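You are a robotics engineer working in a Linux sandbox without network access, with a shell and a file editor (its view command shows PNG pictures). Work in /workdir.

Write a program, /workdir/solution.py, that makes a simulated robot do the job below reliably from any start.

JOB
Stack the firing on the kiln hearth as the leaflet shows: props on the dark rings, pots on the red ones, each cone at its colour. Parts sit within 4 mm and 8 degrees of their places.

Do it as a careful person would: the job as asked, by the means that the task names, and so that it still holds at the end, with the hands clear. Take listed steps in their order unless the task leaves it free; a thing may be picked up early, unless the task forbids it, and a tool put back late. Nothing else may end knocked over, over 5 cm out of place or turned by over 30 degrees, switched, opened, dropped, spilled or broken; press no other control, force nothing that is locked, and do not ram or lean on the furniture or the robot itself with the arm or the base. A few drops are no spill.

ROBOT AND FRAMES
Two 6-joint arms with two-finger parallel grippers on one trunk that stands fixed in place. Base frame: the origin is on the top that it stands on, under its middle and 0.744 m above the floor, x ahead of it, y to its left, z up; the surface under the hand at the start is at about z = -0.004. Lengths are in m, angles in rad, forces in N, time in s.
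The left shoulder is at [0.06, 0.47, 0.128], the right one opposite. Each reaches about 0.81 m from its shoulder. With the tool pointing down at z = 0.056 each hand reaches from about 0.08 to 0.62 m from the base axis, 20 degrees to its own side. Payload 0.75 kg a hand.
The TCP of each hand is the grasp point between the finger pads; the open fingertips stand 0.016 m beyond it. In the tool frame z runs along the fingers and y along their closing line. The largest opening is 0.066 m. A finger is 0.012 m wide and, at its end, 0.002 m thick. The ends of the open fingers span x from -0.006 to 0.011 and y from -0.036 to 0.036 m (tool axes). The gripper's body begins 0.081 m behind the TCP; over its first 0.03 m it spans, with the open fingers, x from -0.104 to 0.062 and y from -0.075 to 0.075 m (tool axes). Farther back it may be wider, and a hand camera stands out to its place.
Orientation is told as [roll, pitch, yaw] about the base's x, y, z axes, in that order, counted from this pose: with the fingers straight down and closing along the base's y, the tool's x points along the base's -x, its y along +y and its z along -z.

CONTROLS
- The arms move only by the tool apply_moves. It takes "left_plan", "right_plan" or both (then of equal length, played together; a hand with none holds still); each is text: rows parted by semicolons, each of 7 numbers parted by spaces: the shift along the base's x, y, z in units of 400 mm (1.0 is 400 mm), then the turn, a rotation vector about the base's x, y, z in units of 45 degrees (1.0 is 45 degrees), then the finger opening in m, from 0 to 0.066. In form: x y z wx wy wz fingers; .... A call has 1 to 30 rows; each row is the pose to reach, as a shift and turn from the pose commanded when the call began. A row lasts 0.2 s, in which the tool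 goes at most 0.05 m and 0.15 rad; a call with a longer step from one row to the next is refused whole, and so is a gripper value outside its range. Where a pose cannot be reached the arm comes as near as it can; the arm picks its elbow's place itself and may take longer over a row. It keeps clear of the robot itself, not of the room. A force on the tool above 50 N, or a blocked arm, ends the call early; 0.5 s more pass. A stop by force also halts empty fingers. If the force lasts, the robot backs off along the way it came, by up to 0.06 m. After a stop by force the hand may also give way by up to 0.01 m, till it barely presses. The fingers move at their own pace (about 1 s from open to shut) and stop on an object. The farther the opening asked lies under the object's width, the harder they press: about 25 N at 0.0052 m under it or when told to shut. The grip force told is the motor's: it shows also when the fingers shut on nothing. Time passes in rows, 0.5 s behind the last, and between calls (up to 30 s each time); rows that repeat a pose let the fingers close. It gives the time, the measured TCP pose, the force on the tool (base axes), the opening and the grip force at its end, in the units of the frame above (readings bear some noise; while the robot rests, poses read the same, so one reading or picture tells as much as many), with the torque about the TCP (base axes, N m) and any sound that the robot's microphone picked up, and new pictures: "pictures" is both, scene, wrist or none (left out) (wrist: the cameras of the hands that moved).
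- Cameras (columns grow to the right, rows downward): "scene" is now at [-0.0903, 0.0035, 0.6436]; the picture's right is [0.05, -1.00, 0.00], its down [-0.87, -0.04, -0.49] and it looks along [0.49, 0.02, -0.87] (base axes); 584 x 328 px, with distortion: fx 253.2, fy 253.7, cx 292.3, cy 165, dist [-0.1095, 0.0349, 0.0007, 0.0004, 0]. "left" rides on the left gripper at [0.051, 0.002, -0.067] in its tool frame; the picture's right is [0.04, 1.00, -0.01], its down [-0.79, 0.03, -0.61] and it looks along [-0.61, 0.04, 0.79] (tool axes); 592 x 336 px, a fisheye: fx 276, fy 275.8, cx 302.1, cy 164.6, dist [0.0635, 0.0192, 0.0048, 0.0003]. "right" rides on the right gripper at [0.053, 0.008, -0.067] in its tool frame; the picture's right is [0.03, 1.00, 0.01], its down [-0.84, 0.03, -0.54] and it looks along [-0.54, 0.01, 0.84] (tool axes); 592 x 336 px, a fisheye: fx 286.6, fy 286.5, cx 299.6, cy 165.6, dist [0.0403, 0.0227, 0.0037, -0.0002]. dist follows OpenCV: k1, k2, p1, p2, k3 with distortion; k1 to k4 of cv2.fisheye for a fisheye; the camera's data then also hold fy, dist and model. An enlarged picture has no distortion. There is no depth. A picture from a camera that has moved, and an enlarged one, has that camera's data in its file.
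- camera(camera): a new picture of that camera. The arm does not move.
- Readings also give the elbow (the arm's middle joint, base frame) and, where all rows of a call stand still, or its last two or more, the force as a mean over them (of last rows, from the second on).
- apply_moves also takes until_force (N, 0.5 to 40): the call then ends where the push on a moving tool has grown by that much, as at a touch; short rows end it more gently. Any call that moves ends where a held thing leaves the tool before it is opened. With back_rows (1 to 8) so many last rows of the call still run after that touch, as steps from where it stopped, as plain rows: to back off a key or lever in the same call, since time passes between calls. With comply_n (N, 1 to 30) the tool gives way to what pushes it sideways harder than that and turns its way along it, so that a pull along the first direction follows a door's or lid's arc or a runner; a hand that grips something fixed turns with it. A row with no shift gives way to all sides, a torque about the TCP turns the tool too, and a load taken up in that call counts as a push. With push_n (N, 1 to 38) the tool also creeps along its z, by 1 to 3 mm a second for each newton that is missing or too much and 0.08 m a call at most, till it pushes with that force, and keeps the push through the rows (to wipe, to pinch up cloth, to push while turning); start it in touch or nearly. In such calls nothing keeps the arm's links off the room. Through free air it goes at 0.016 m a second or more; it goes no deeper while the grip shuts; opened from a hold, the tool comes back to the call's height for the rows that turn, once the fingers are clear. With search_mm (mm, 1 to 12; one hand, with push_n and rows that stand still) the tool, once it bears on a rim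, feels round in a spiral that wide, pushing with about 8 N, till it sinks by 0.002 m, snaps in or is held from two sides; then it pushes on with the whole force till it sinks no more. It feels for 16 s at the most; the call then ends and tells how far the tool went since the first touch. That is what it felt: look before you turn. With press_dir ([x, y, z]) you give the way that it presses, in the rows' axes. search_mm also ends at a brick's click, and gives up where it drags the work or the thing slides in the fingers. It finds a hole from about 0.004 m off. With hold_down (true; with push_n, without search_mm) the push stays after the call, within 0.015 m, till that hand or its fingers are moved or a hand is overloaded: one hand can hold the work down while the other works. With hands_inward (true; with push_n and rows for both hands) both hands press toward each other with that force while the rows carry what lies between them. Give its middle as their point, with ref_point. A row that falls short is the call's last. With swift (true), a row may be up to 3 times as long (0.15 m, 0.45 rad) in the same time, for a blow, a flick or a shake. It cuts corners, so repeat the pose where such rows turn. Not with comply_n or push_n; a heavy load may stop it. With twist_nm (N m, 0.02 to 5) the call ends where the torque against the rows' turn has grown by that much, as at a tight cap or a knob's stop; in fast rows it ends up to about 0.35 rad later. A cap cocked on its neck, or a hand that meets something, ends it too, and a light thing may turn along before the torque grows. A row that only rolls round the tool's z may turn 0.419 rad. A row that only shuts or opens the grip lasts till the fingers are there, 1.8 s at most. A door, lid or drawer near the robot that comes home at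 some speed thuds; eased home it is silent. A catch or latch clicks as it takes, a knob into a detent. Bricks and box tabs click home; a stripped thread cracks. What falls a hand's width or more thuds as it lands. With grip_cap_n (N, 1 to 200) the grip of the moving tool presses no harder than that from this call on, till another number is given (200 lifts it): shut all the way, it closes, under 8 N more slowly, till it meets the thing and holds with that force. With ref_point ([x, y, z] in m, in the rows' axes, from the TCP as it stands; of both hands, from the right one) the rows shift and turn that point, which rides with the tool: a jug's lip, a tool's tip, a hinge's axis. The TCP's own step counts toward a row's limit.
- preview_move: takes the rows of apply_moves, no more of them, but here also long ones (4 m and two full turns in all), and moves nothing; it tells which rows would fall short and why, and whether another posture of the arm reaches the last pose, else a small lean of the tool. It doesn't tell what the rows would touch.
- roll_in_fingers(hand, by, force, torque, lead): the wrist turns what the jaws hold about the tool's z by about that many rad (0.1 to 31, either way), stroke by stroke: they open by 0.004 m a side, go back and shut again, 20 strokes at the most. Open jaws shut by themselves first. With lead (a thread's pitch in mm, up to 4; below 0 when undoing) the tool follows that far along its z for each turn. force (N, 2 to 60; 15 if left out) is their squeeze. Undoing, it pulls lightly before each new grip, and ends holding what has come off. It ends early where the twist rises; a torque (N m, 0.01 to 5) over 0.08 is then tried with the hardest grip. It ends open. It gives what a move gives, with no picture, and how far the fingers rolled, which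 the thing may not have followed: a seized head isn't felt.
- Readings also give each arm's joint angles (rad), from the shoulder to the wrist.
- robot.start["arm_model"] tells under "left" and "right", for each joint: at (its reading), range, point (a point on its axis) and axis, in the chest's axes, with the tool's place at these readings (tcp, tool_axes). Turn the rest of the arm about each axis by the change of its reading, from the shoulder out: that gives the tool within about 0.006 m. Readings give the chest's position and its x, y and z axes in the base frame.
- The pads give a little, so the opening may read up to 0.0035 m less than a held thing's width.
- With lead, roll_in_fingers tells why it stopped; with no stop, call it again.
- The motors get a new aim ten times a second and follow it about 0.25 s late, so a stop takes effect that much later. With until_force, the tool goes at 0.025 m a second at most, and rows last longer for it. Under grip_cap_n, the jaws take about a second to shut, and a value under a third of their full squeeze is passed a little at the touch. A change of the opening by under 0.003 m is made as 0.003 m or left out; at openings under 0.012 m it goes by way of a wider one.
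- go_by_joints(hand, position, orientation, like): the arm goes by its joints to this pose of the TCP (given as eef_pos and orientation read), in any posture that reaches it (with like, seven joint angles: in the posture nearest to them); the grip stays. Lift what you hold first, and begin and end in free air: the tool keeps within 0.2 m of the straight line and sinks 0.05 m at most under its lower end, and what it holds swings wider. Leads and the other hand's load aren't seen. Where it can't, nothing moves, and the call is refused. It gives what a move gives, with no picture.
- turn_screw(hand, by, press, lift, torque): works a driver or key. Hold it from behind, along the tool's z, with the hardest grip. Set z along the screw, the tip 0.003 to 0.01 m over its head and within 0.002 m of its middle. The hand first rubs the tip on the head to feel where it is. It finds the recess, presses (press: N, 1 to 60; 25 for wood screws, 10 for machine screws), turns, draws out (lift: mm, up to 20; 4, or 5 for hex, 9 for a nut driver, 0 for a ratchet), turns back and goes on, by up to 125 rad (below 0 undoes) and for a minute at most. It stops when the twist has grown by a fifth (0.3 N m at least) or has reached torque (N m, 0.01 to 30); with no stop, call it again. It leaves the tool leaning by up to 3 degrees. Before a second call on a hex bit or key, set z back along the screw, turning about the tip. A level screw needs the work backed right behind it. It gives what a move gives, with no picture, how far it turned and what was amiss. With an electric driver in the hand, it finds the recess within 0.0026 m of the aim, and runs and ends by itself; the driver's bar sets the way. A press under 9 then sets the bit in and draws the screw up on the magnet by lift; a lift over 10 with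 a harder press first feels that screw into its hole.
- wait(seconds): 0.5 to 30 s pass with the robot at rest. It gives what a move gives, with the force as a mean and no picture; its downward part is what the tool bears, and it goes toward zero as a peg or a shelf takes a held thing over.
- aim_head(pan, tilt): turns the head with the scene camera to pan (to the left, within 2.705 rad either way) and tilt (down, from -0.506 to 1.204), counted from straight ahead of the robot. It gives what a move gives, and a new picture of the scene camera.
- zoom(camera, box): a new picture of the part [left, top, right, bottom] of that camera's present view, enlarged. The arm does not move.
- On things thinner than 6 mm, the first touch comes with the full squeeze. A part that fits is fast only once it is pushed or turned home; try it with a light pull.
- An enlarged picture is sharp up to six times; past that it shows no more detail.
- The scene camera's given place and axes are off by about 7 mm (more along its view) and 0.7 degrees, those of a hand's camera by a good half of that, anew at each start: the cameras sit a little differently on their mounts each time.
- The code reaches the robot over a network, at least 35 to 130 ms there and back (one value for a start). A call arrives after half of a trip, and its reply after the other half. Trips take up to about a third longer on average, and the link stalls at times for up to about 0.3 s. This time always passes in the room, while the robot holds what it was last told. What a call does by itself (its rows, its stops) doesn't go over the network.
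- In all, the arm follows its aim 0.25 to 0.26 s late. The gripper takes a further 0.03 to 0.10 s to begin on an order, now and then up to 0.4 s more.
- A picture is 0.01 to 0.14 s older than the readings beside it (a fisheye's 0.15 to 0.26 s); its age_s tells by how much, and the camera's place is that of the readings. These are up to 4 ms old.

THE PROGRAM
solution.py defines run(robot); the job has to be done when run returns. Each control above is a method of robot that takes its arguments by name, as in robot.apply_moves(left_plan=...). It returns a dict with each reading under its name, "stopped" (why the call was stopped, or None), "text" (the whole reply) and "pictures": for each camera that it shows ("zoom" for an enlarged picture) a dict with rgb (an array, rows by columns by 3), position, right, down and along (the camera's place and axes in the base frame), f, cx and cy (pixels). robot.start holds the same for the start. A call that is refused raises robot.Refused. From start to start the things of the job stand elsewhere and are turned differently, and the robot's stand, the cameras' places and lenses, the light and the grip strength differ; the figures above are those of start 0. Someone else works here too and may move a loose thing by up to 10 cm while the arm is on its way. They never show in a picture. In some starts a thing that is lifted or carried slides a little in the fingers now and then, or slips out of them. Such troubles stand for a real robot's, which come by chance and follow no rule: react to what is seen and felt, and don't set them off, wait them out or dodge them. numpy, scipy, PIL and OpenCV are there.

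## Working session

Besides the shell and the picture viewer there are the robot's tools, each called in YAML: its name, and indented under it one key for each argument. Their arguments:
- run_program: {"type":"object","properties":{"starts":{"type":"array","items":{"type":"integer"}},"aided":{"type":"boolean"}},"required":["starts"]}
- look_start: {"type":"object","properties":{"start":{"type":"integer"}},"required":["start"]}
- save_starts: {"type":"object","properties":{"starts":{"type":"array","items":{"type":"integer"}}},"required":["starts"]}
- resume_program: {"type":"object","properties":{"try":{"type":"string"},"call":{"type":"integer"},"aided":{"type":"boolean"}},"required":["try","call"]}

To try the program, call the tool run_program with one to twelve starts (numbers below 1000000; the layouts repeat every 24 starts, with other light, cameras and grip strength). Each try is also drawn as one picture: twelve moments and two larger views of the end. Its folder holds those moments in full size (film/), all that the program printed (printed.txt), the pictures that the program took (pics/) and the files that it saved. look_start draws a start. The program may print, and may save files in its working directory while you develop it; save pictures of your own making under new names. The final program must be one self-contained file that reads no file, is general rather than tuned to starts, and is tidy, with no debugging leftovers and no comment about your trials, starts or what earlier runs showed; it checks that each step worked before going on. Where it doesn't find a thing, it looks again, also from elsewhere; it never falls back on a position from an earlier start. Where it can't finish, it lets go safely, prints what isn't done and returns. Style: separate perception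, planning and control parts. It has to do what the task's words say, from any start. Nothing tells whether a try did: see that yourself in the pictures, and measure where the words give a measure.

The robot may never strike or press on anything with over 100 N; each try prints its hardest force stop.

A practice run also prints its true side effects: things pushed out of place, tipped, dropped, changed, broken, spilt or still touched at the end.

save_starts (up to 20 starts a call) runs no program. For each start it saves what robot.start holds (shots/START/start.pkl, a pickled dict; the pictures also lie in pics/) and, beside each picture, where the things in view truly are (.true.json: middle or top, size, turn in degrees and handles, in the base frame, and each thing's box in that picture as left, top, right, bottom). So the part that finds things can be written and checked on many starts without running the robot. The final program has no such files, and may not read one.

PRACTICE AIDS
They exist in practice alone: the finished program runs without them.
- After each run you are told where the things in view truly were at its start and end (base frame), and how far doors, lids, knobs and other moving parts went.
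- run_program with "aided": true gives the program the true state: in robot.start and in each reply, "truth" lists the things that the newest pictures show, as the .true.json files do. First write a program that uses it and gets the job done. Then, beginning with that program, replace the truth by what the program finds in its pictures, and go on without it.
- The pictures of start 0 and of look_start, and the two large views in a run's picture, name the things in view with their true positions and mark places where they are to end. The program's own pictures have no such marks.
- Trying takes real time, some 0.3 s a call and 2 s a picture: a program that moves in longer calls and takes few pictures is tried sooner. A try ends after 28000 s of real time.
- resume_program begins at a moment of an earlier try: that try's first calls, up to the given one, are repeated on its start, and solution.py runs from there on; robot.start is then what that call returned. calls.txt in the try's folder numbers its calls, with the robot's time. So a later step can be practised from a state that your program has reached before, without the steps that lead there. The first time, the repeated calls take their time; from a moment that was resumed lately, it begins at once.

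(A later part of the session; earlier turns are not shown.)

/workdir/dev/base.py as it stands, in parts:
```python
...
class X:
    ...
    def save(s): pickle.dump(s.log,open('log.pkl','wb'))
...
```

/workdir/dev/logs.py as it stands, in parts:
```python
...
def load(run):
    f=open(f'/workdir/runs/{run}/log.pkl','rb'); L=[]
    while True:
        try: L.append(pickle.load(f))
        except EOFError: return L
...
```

View /tmp/a.png

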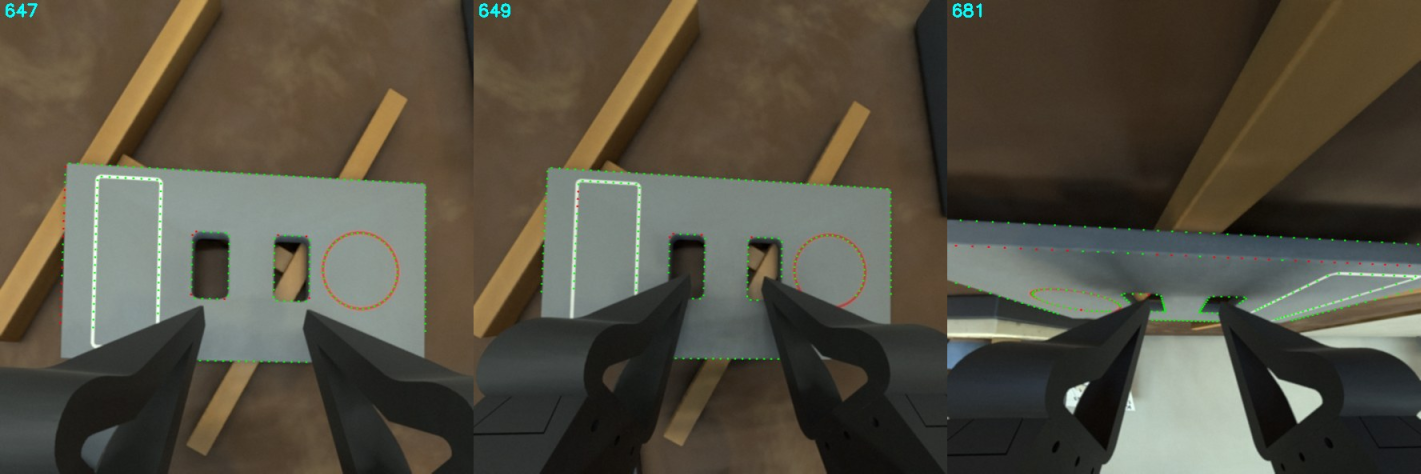

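View /tmp/b.png

```text
The path /tmp/b.png does not exist. Please provide a valid path.
```

```bash
cd /workdir && rm -f /tmp/a.png && python3 - <<'E'
import glob,json
from PIL import Image
num=lambda f:int(f.split('/')[-1].split('_')[0])
for s in range(12,24):
    fs=[f for f in sorted(glob.glob(f'runs/039_start{s}/pics/*_zoom.png'),key=num) if Image.open(f).size[1]<400]
    key=lambda f:round(json.load(open(f[:-3]+'json'))['f'])
    skip={key(f) for f in fs[:10]}
    print(s,' '.join(f'{num(f)}:{key(f)}' for f in fs if key(f) not in skip))
E
```

```text
12 93:1911 127:1352 161:1224 199:1224 230:1224 265:1224 297:1224 327:1201 356:1162 386:988 413:988 444:988 470:988 505:988 535:988 564:1065 595:1065 632:1065 664:1924 706:1065 744:1065 746:1674 783:925 813:1932 847:925 876:1947 911:925
13 86:1941 121:1424 159:1283 191:1283 224:1252 239:1252 270:1252 306:1252 338:1260 365:1217 394:967 423:967 452:967 482:967 514:1123 544:1133 575:1481 615:1123 656:1123 658:1783 691:1945 693:1783 729:926 760:1936 794:926 824:1938 870:926
14 95:1930 127:1423 159:1297 191:1276 210:1276 244:1276 277:1276 310:1276 341:1251 368:1161 398:1040 432:1040 467:1040 500:1040 526:1163 566:1130 591:1130 621:1299 650:1130 678:1130 712:1100 714:1808 744:1931 746:1808 779:976 814:987 851:987
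15 99:1926 131:1380 165:1273 199:1273 233:1197 264:1197 296:1197 328:1165 357:1152 386:926 415:934 446:934 477:934 507:1061 537:1061 567:1290 595:1049 628:1050 630:1746 659:1916 661:1746 694:888 727:1940 761:888 796:888
16 90:1940 121:1474 153:1345 186:1266 218:1266 237:1266 268:1927 298:1266 329:1927 366:1266 398:1218 429:1137 457:1137 486:1099 519:1099 554:1927 582:1099 638:1099 667:1099 705:1162 740:1124 773:1390 801:1124 830:1087 832:1883 862:1953 864:1883 904:1020 936:1020 979:1020
17 91:1929 123:1493 156:1312 190:1312 225:1312 256:1312 291:1312 320:1333 348:1264 388:1092 415:1091 451:1091 482:1091 517:1190 548:1190 567:1211 599:1942 631:1211 667:1190 669:1874 700:1931 702:1874 733:1034 762:1942 798:1048 827:1931 868:1048
18 89:1953 119:1388 153:1261 186:1261 219:1261 251:1261 282:1918 313:1261 342:1254 383:1151 412:1020 440:1020 471:1020 502:1020 536:1114 566:1114 598:1914 630:1114 664:1097 666:1797 700:953 737:965 775:965
19 108:1937 139:1507 172:1328 215:1328 246:1328 275:1328 310:1328 339:1361 368:1305 401:1106 430:1104 457:1104 486:1104 516:1221 546:1219 578:1429 610:1219 640:1219 675:1219 677:1884 707:1925 709:1884 754:1187 783:1923 820:1040 850:1934 884:1041
20 104:1897 136:1536 151:1536 185:1369 225:1369 262:1369 292:1914 326:1369 356:1369 385:1391 413:1269 443:1131 471:1129 500:1129 531:1129 557:1257 592:1255 624:1922 654:1255 687:1211 689:1873 719:1918 721:1873 755:1066 787:1962 824:1082 853:1922 887:1066
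21 89:1928 121:1449 153:1300 186:1300 219:1300 257:1300 288:1300 319:1295 351:1257 381:1061 409:1061 439:1062 469:1062 502:1062 535:1159 546:1159 571:1159 602:1933 631:1159 668:1157 670:1864 701:1937 703:1864 734:1002 765:1937 797:1002 834:1002
22 94:1924 135:1236 166:1234 212:1234 244:1234 274:1234 307:1234 346:1245 375:1015 404:1015 432:1015 449:1015 478:1015 507:1015 540:1104 570:1103 601:1280 643:1116 675:1088 677:1726 706:1913 708:1726 760:943 790:1916 839:943 871:1916 918:943
23 92:1942 124:1452 172:1295 203:1295 235:1250 269:1239 304:1239 337:1945 366:1215 396:1215 425:975 456:975 488:974 519:974 549:1136 578:1136 596:1136 626:1942 657:1107 687:1107 724:1107 726:1818 760:932 795:922 832:922
```

```bash
cd /workdir && python3 - <<'E'
from PIL import Image,ImageDraw
A=[297,306,310,296,366,291,313,310,356,288,307,304]
B=[535,482,500,477,667,482,502,486,531,502,507,519]
for name,L in (('a',A),('b',B)):
    W=Image.new('RGB',(584*3,327*4))
    for i,n in enumerate(L):
        im=Image.open(f'runs/039_start{12+i}/pics/{n:03d}_zoom.png').convert('RGB'); ImageDraw.Draw(im).text((4,4),f'{12+i} {n}',fill=(0,0,255)); W.paste(im,(584*(i%3),327*(i//3)))
    W.save(f'/tmp/{name}.png')
E
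grep -n -E "open\(|pickle|imwrite|truth|start [0-9]|TODO" solution.py; python3 -m py_compile solution.py && cmp solution.py runs/039_start23/solution.py && echo "unchanged since run 039"
```

```text
unchanged since run 039
```

View /tmp/a.png

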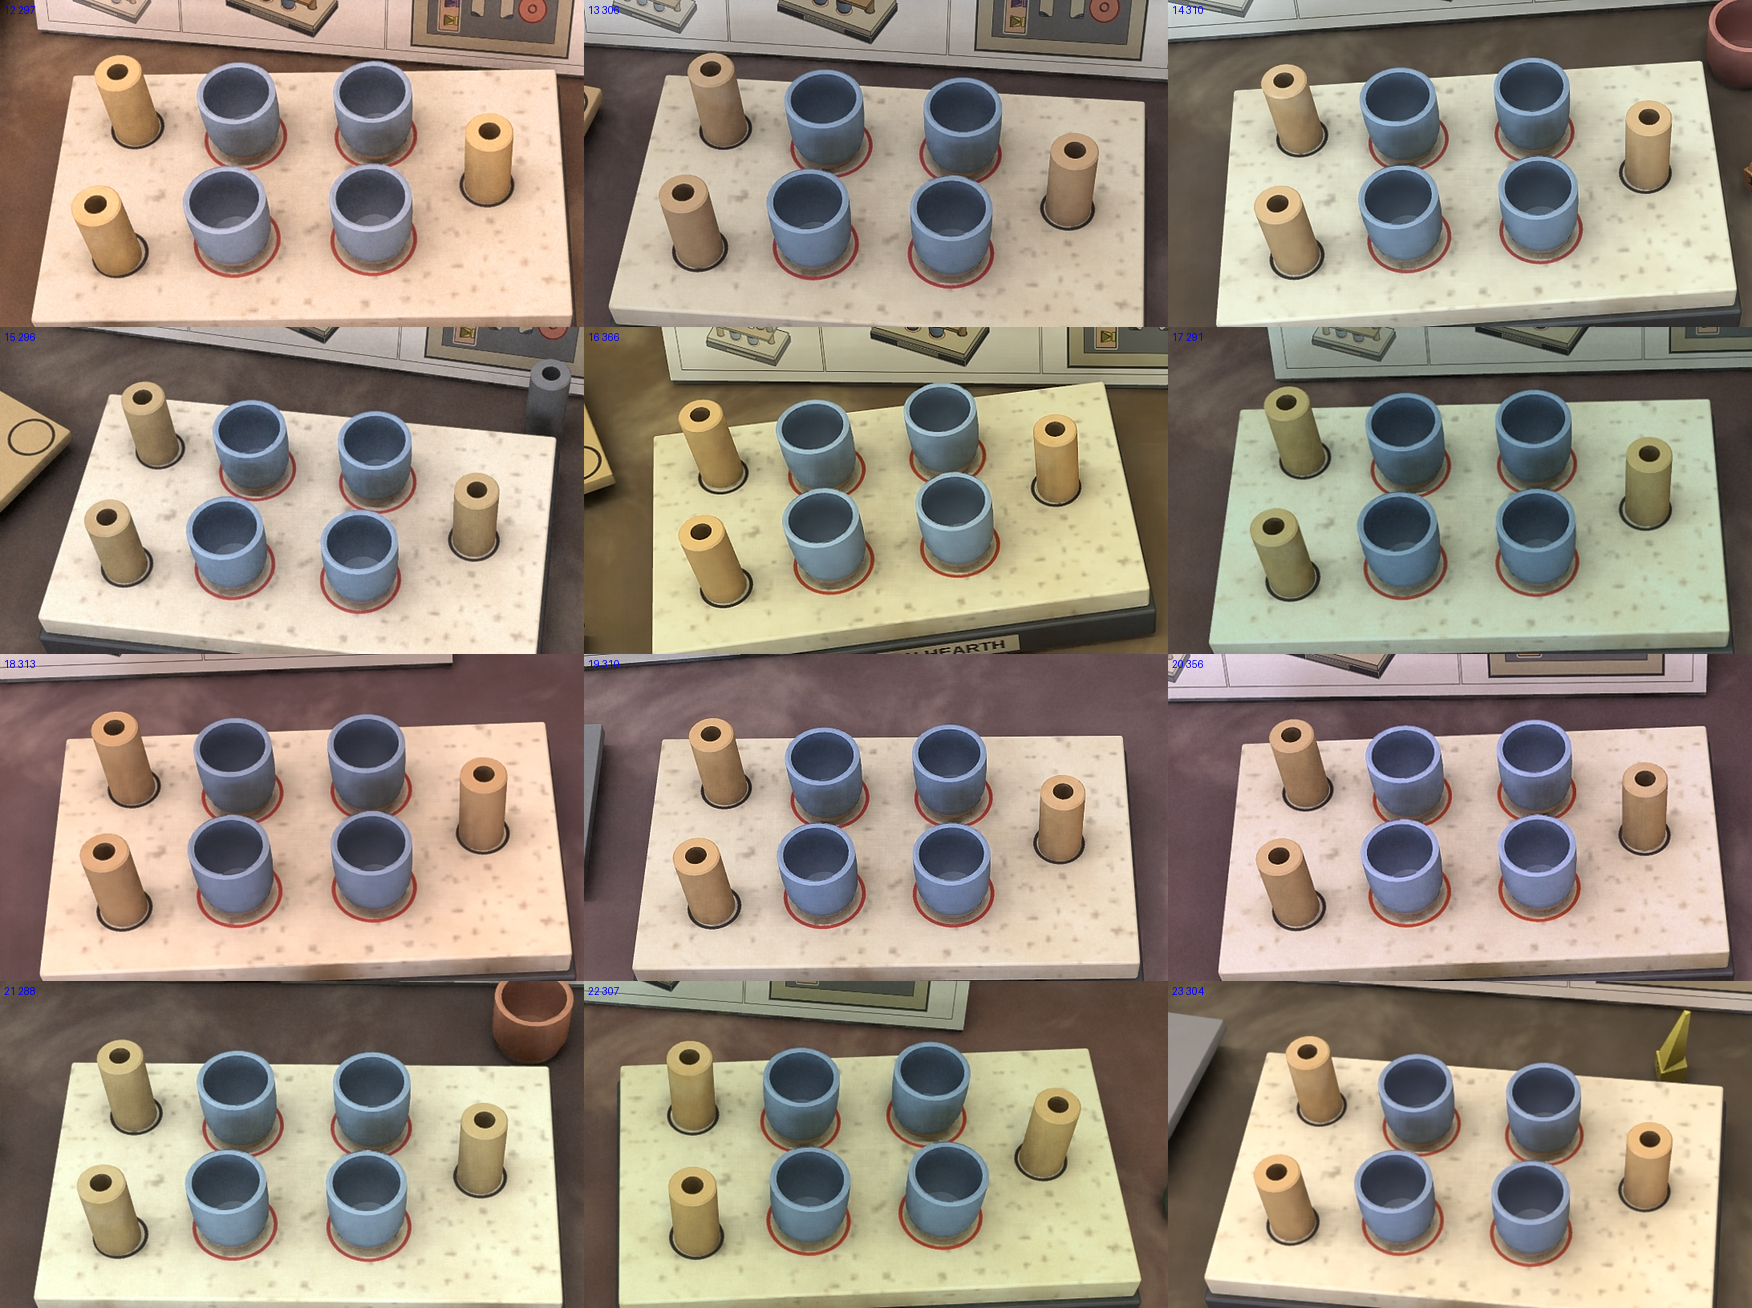

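View /tmp/b.png

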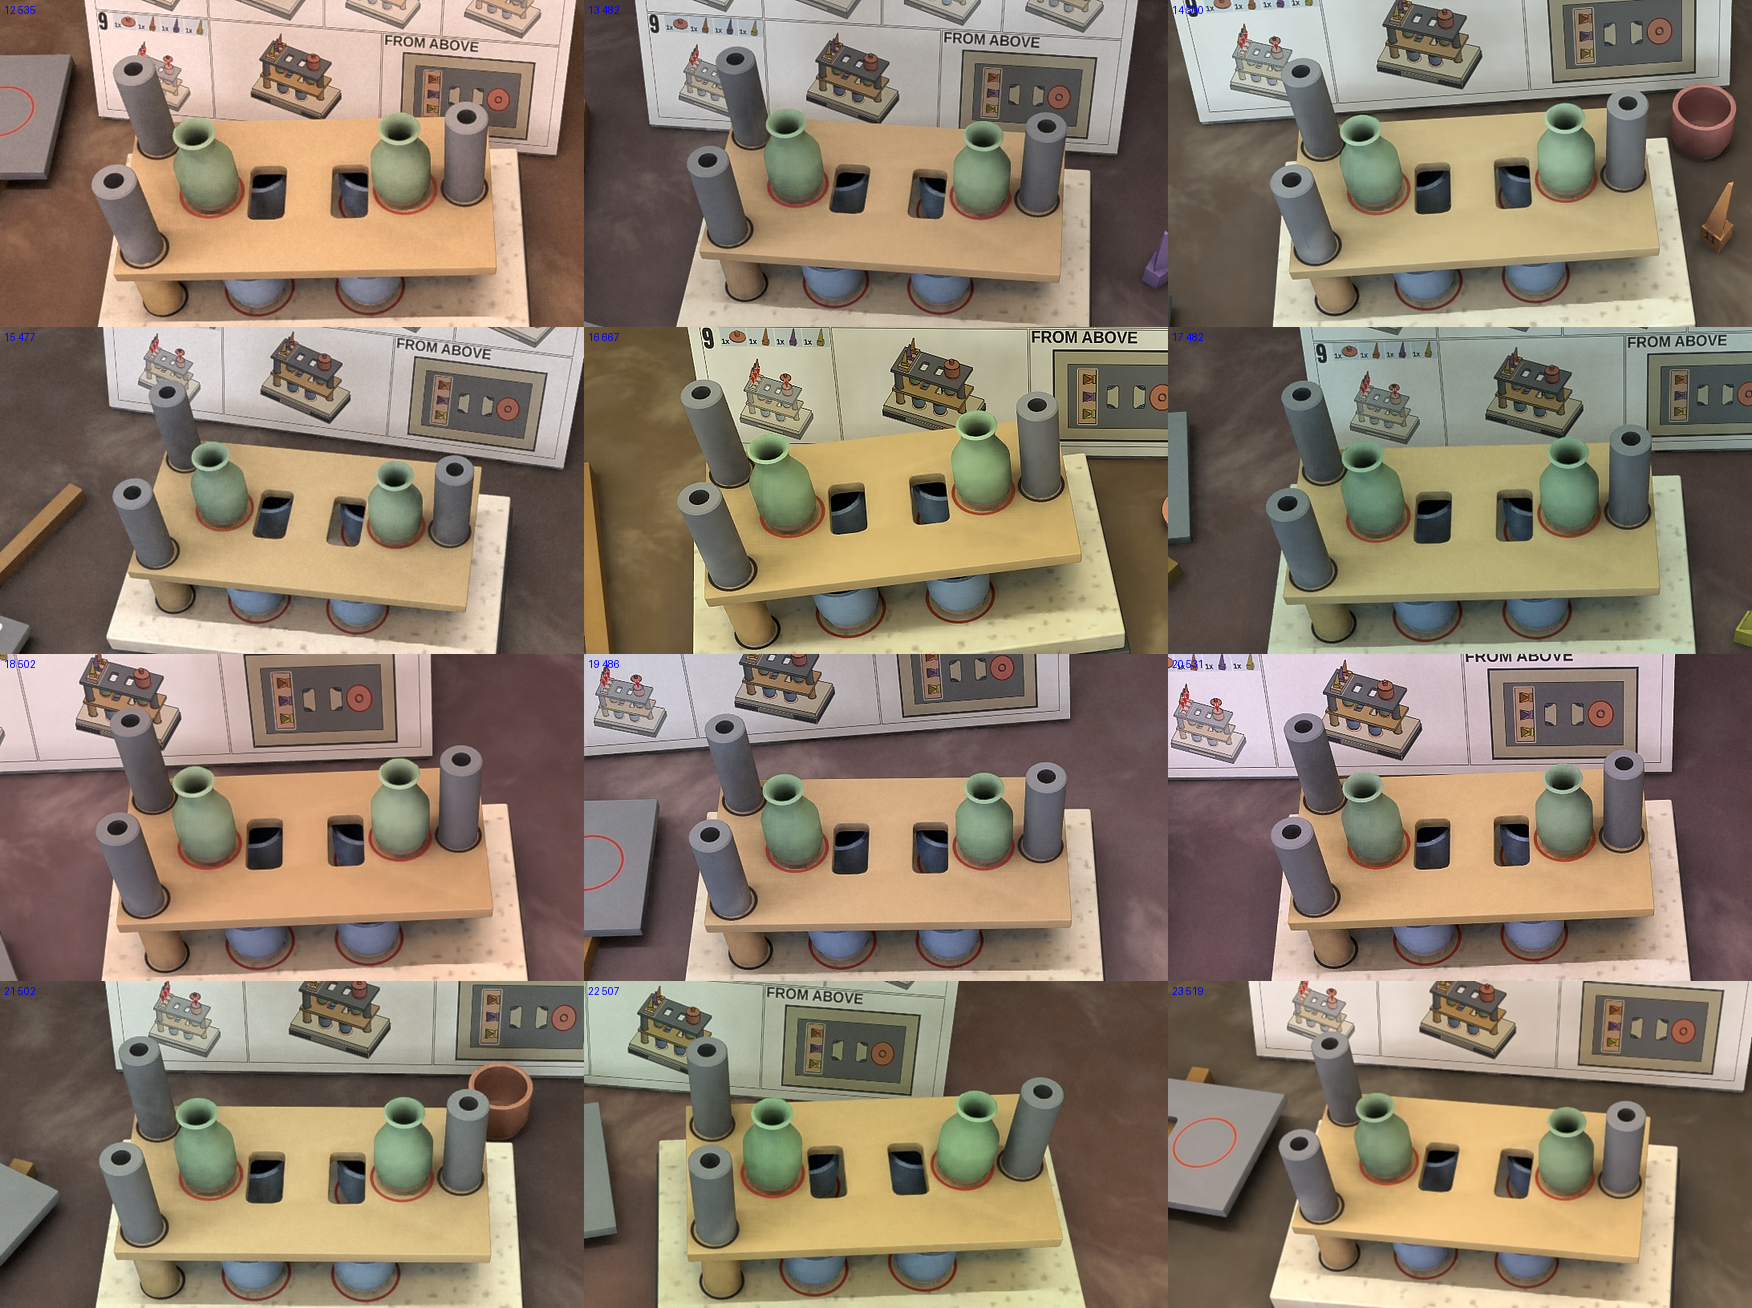

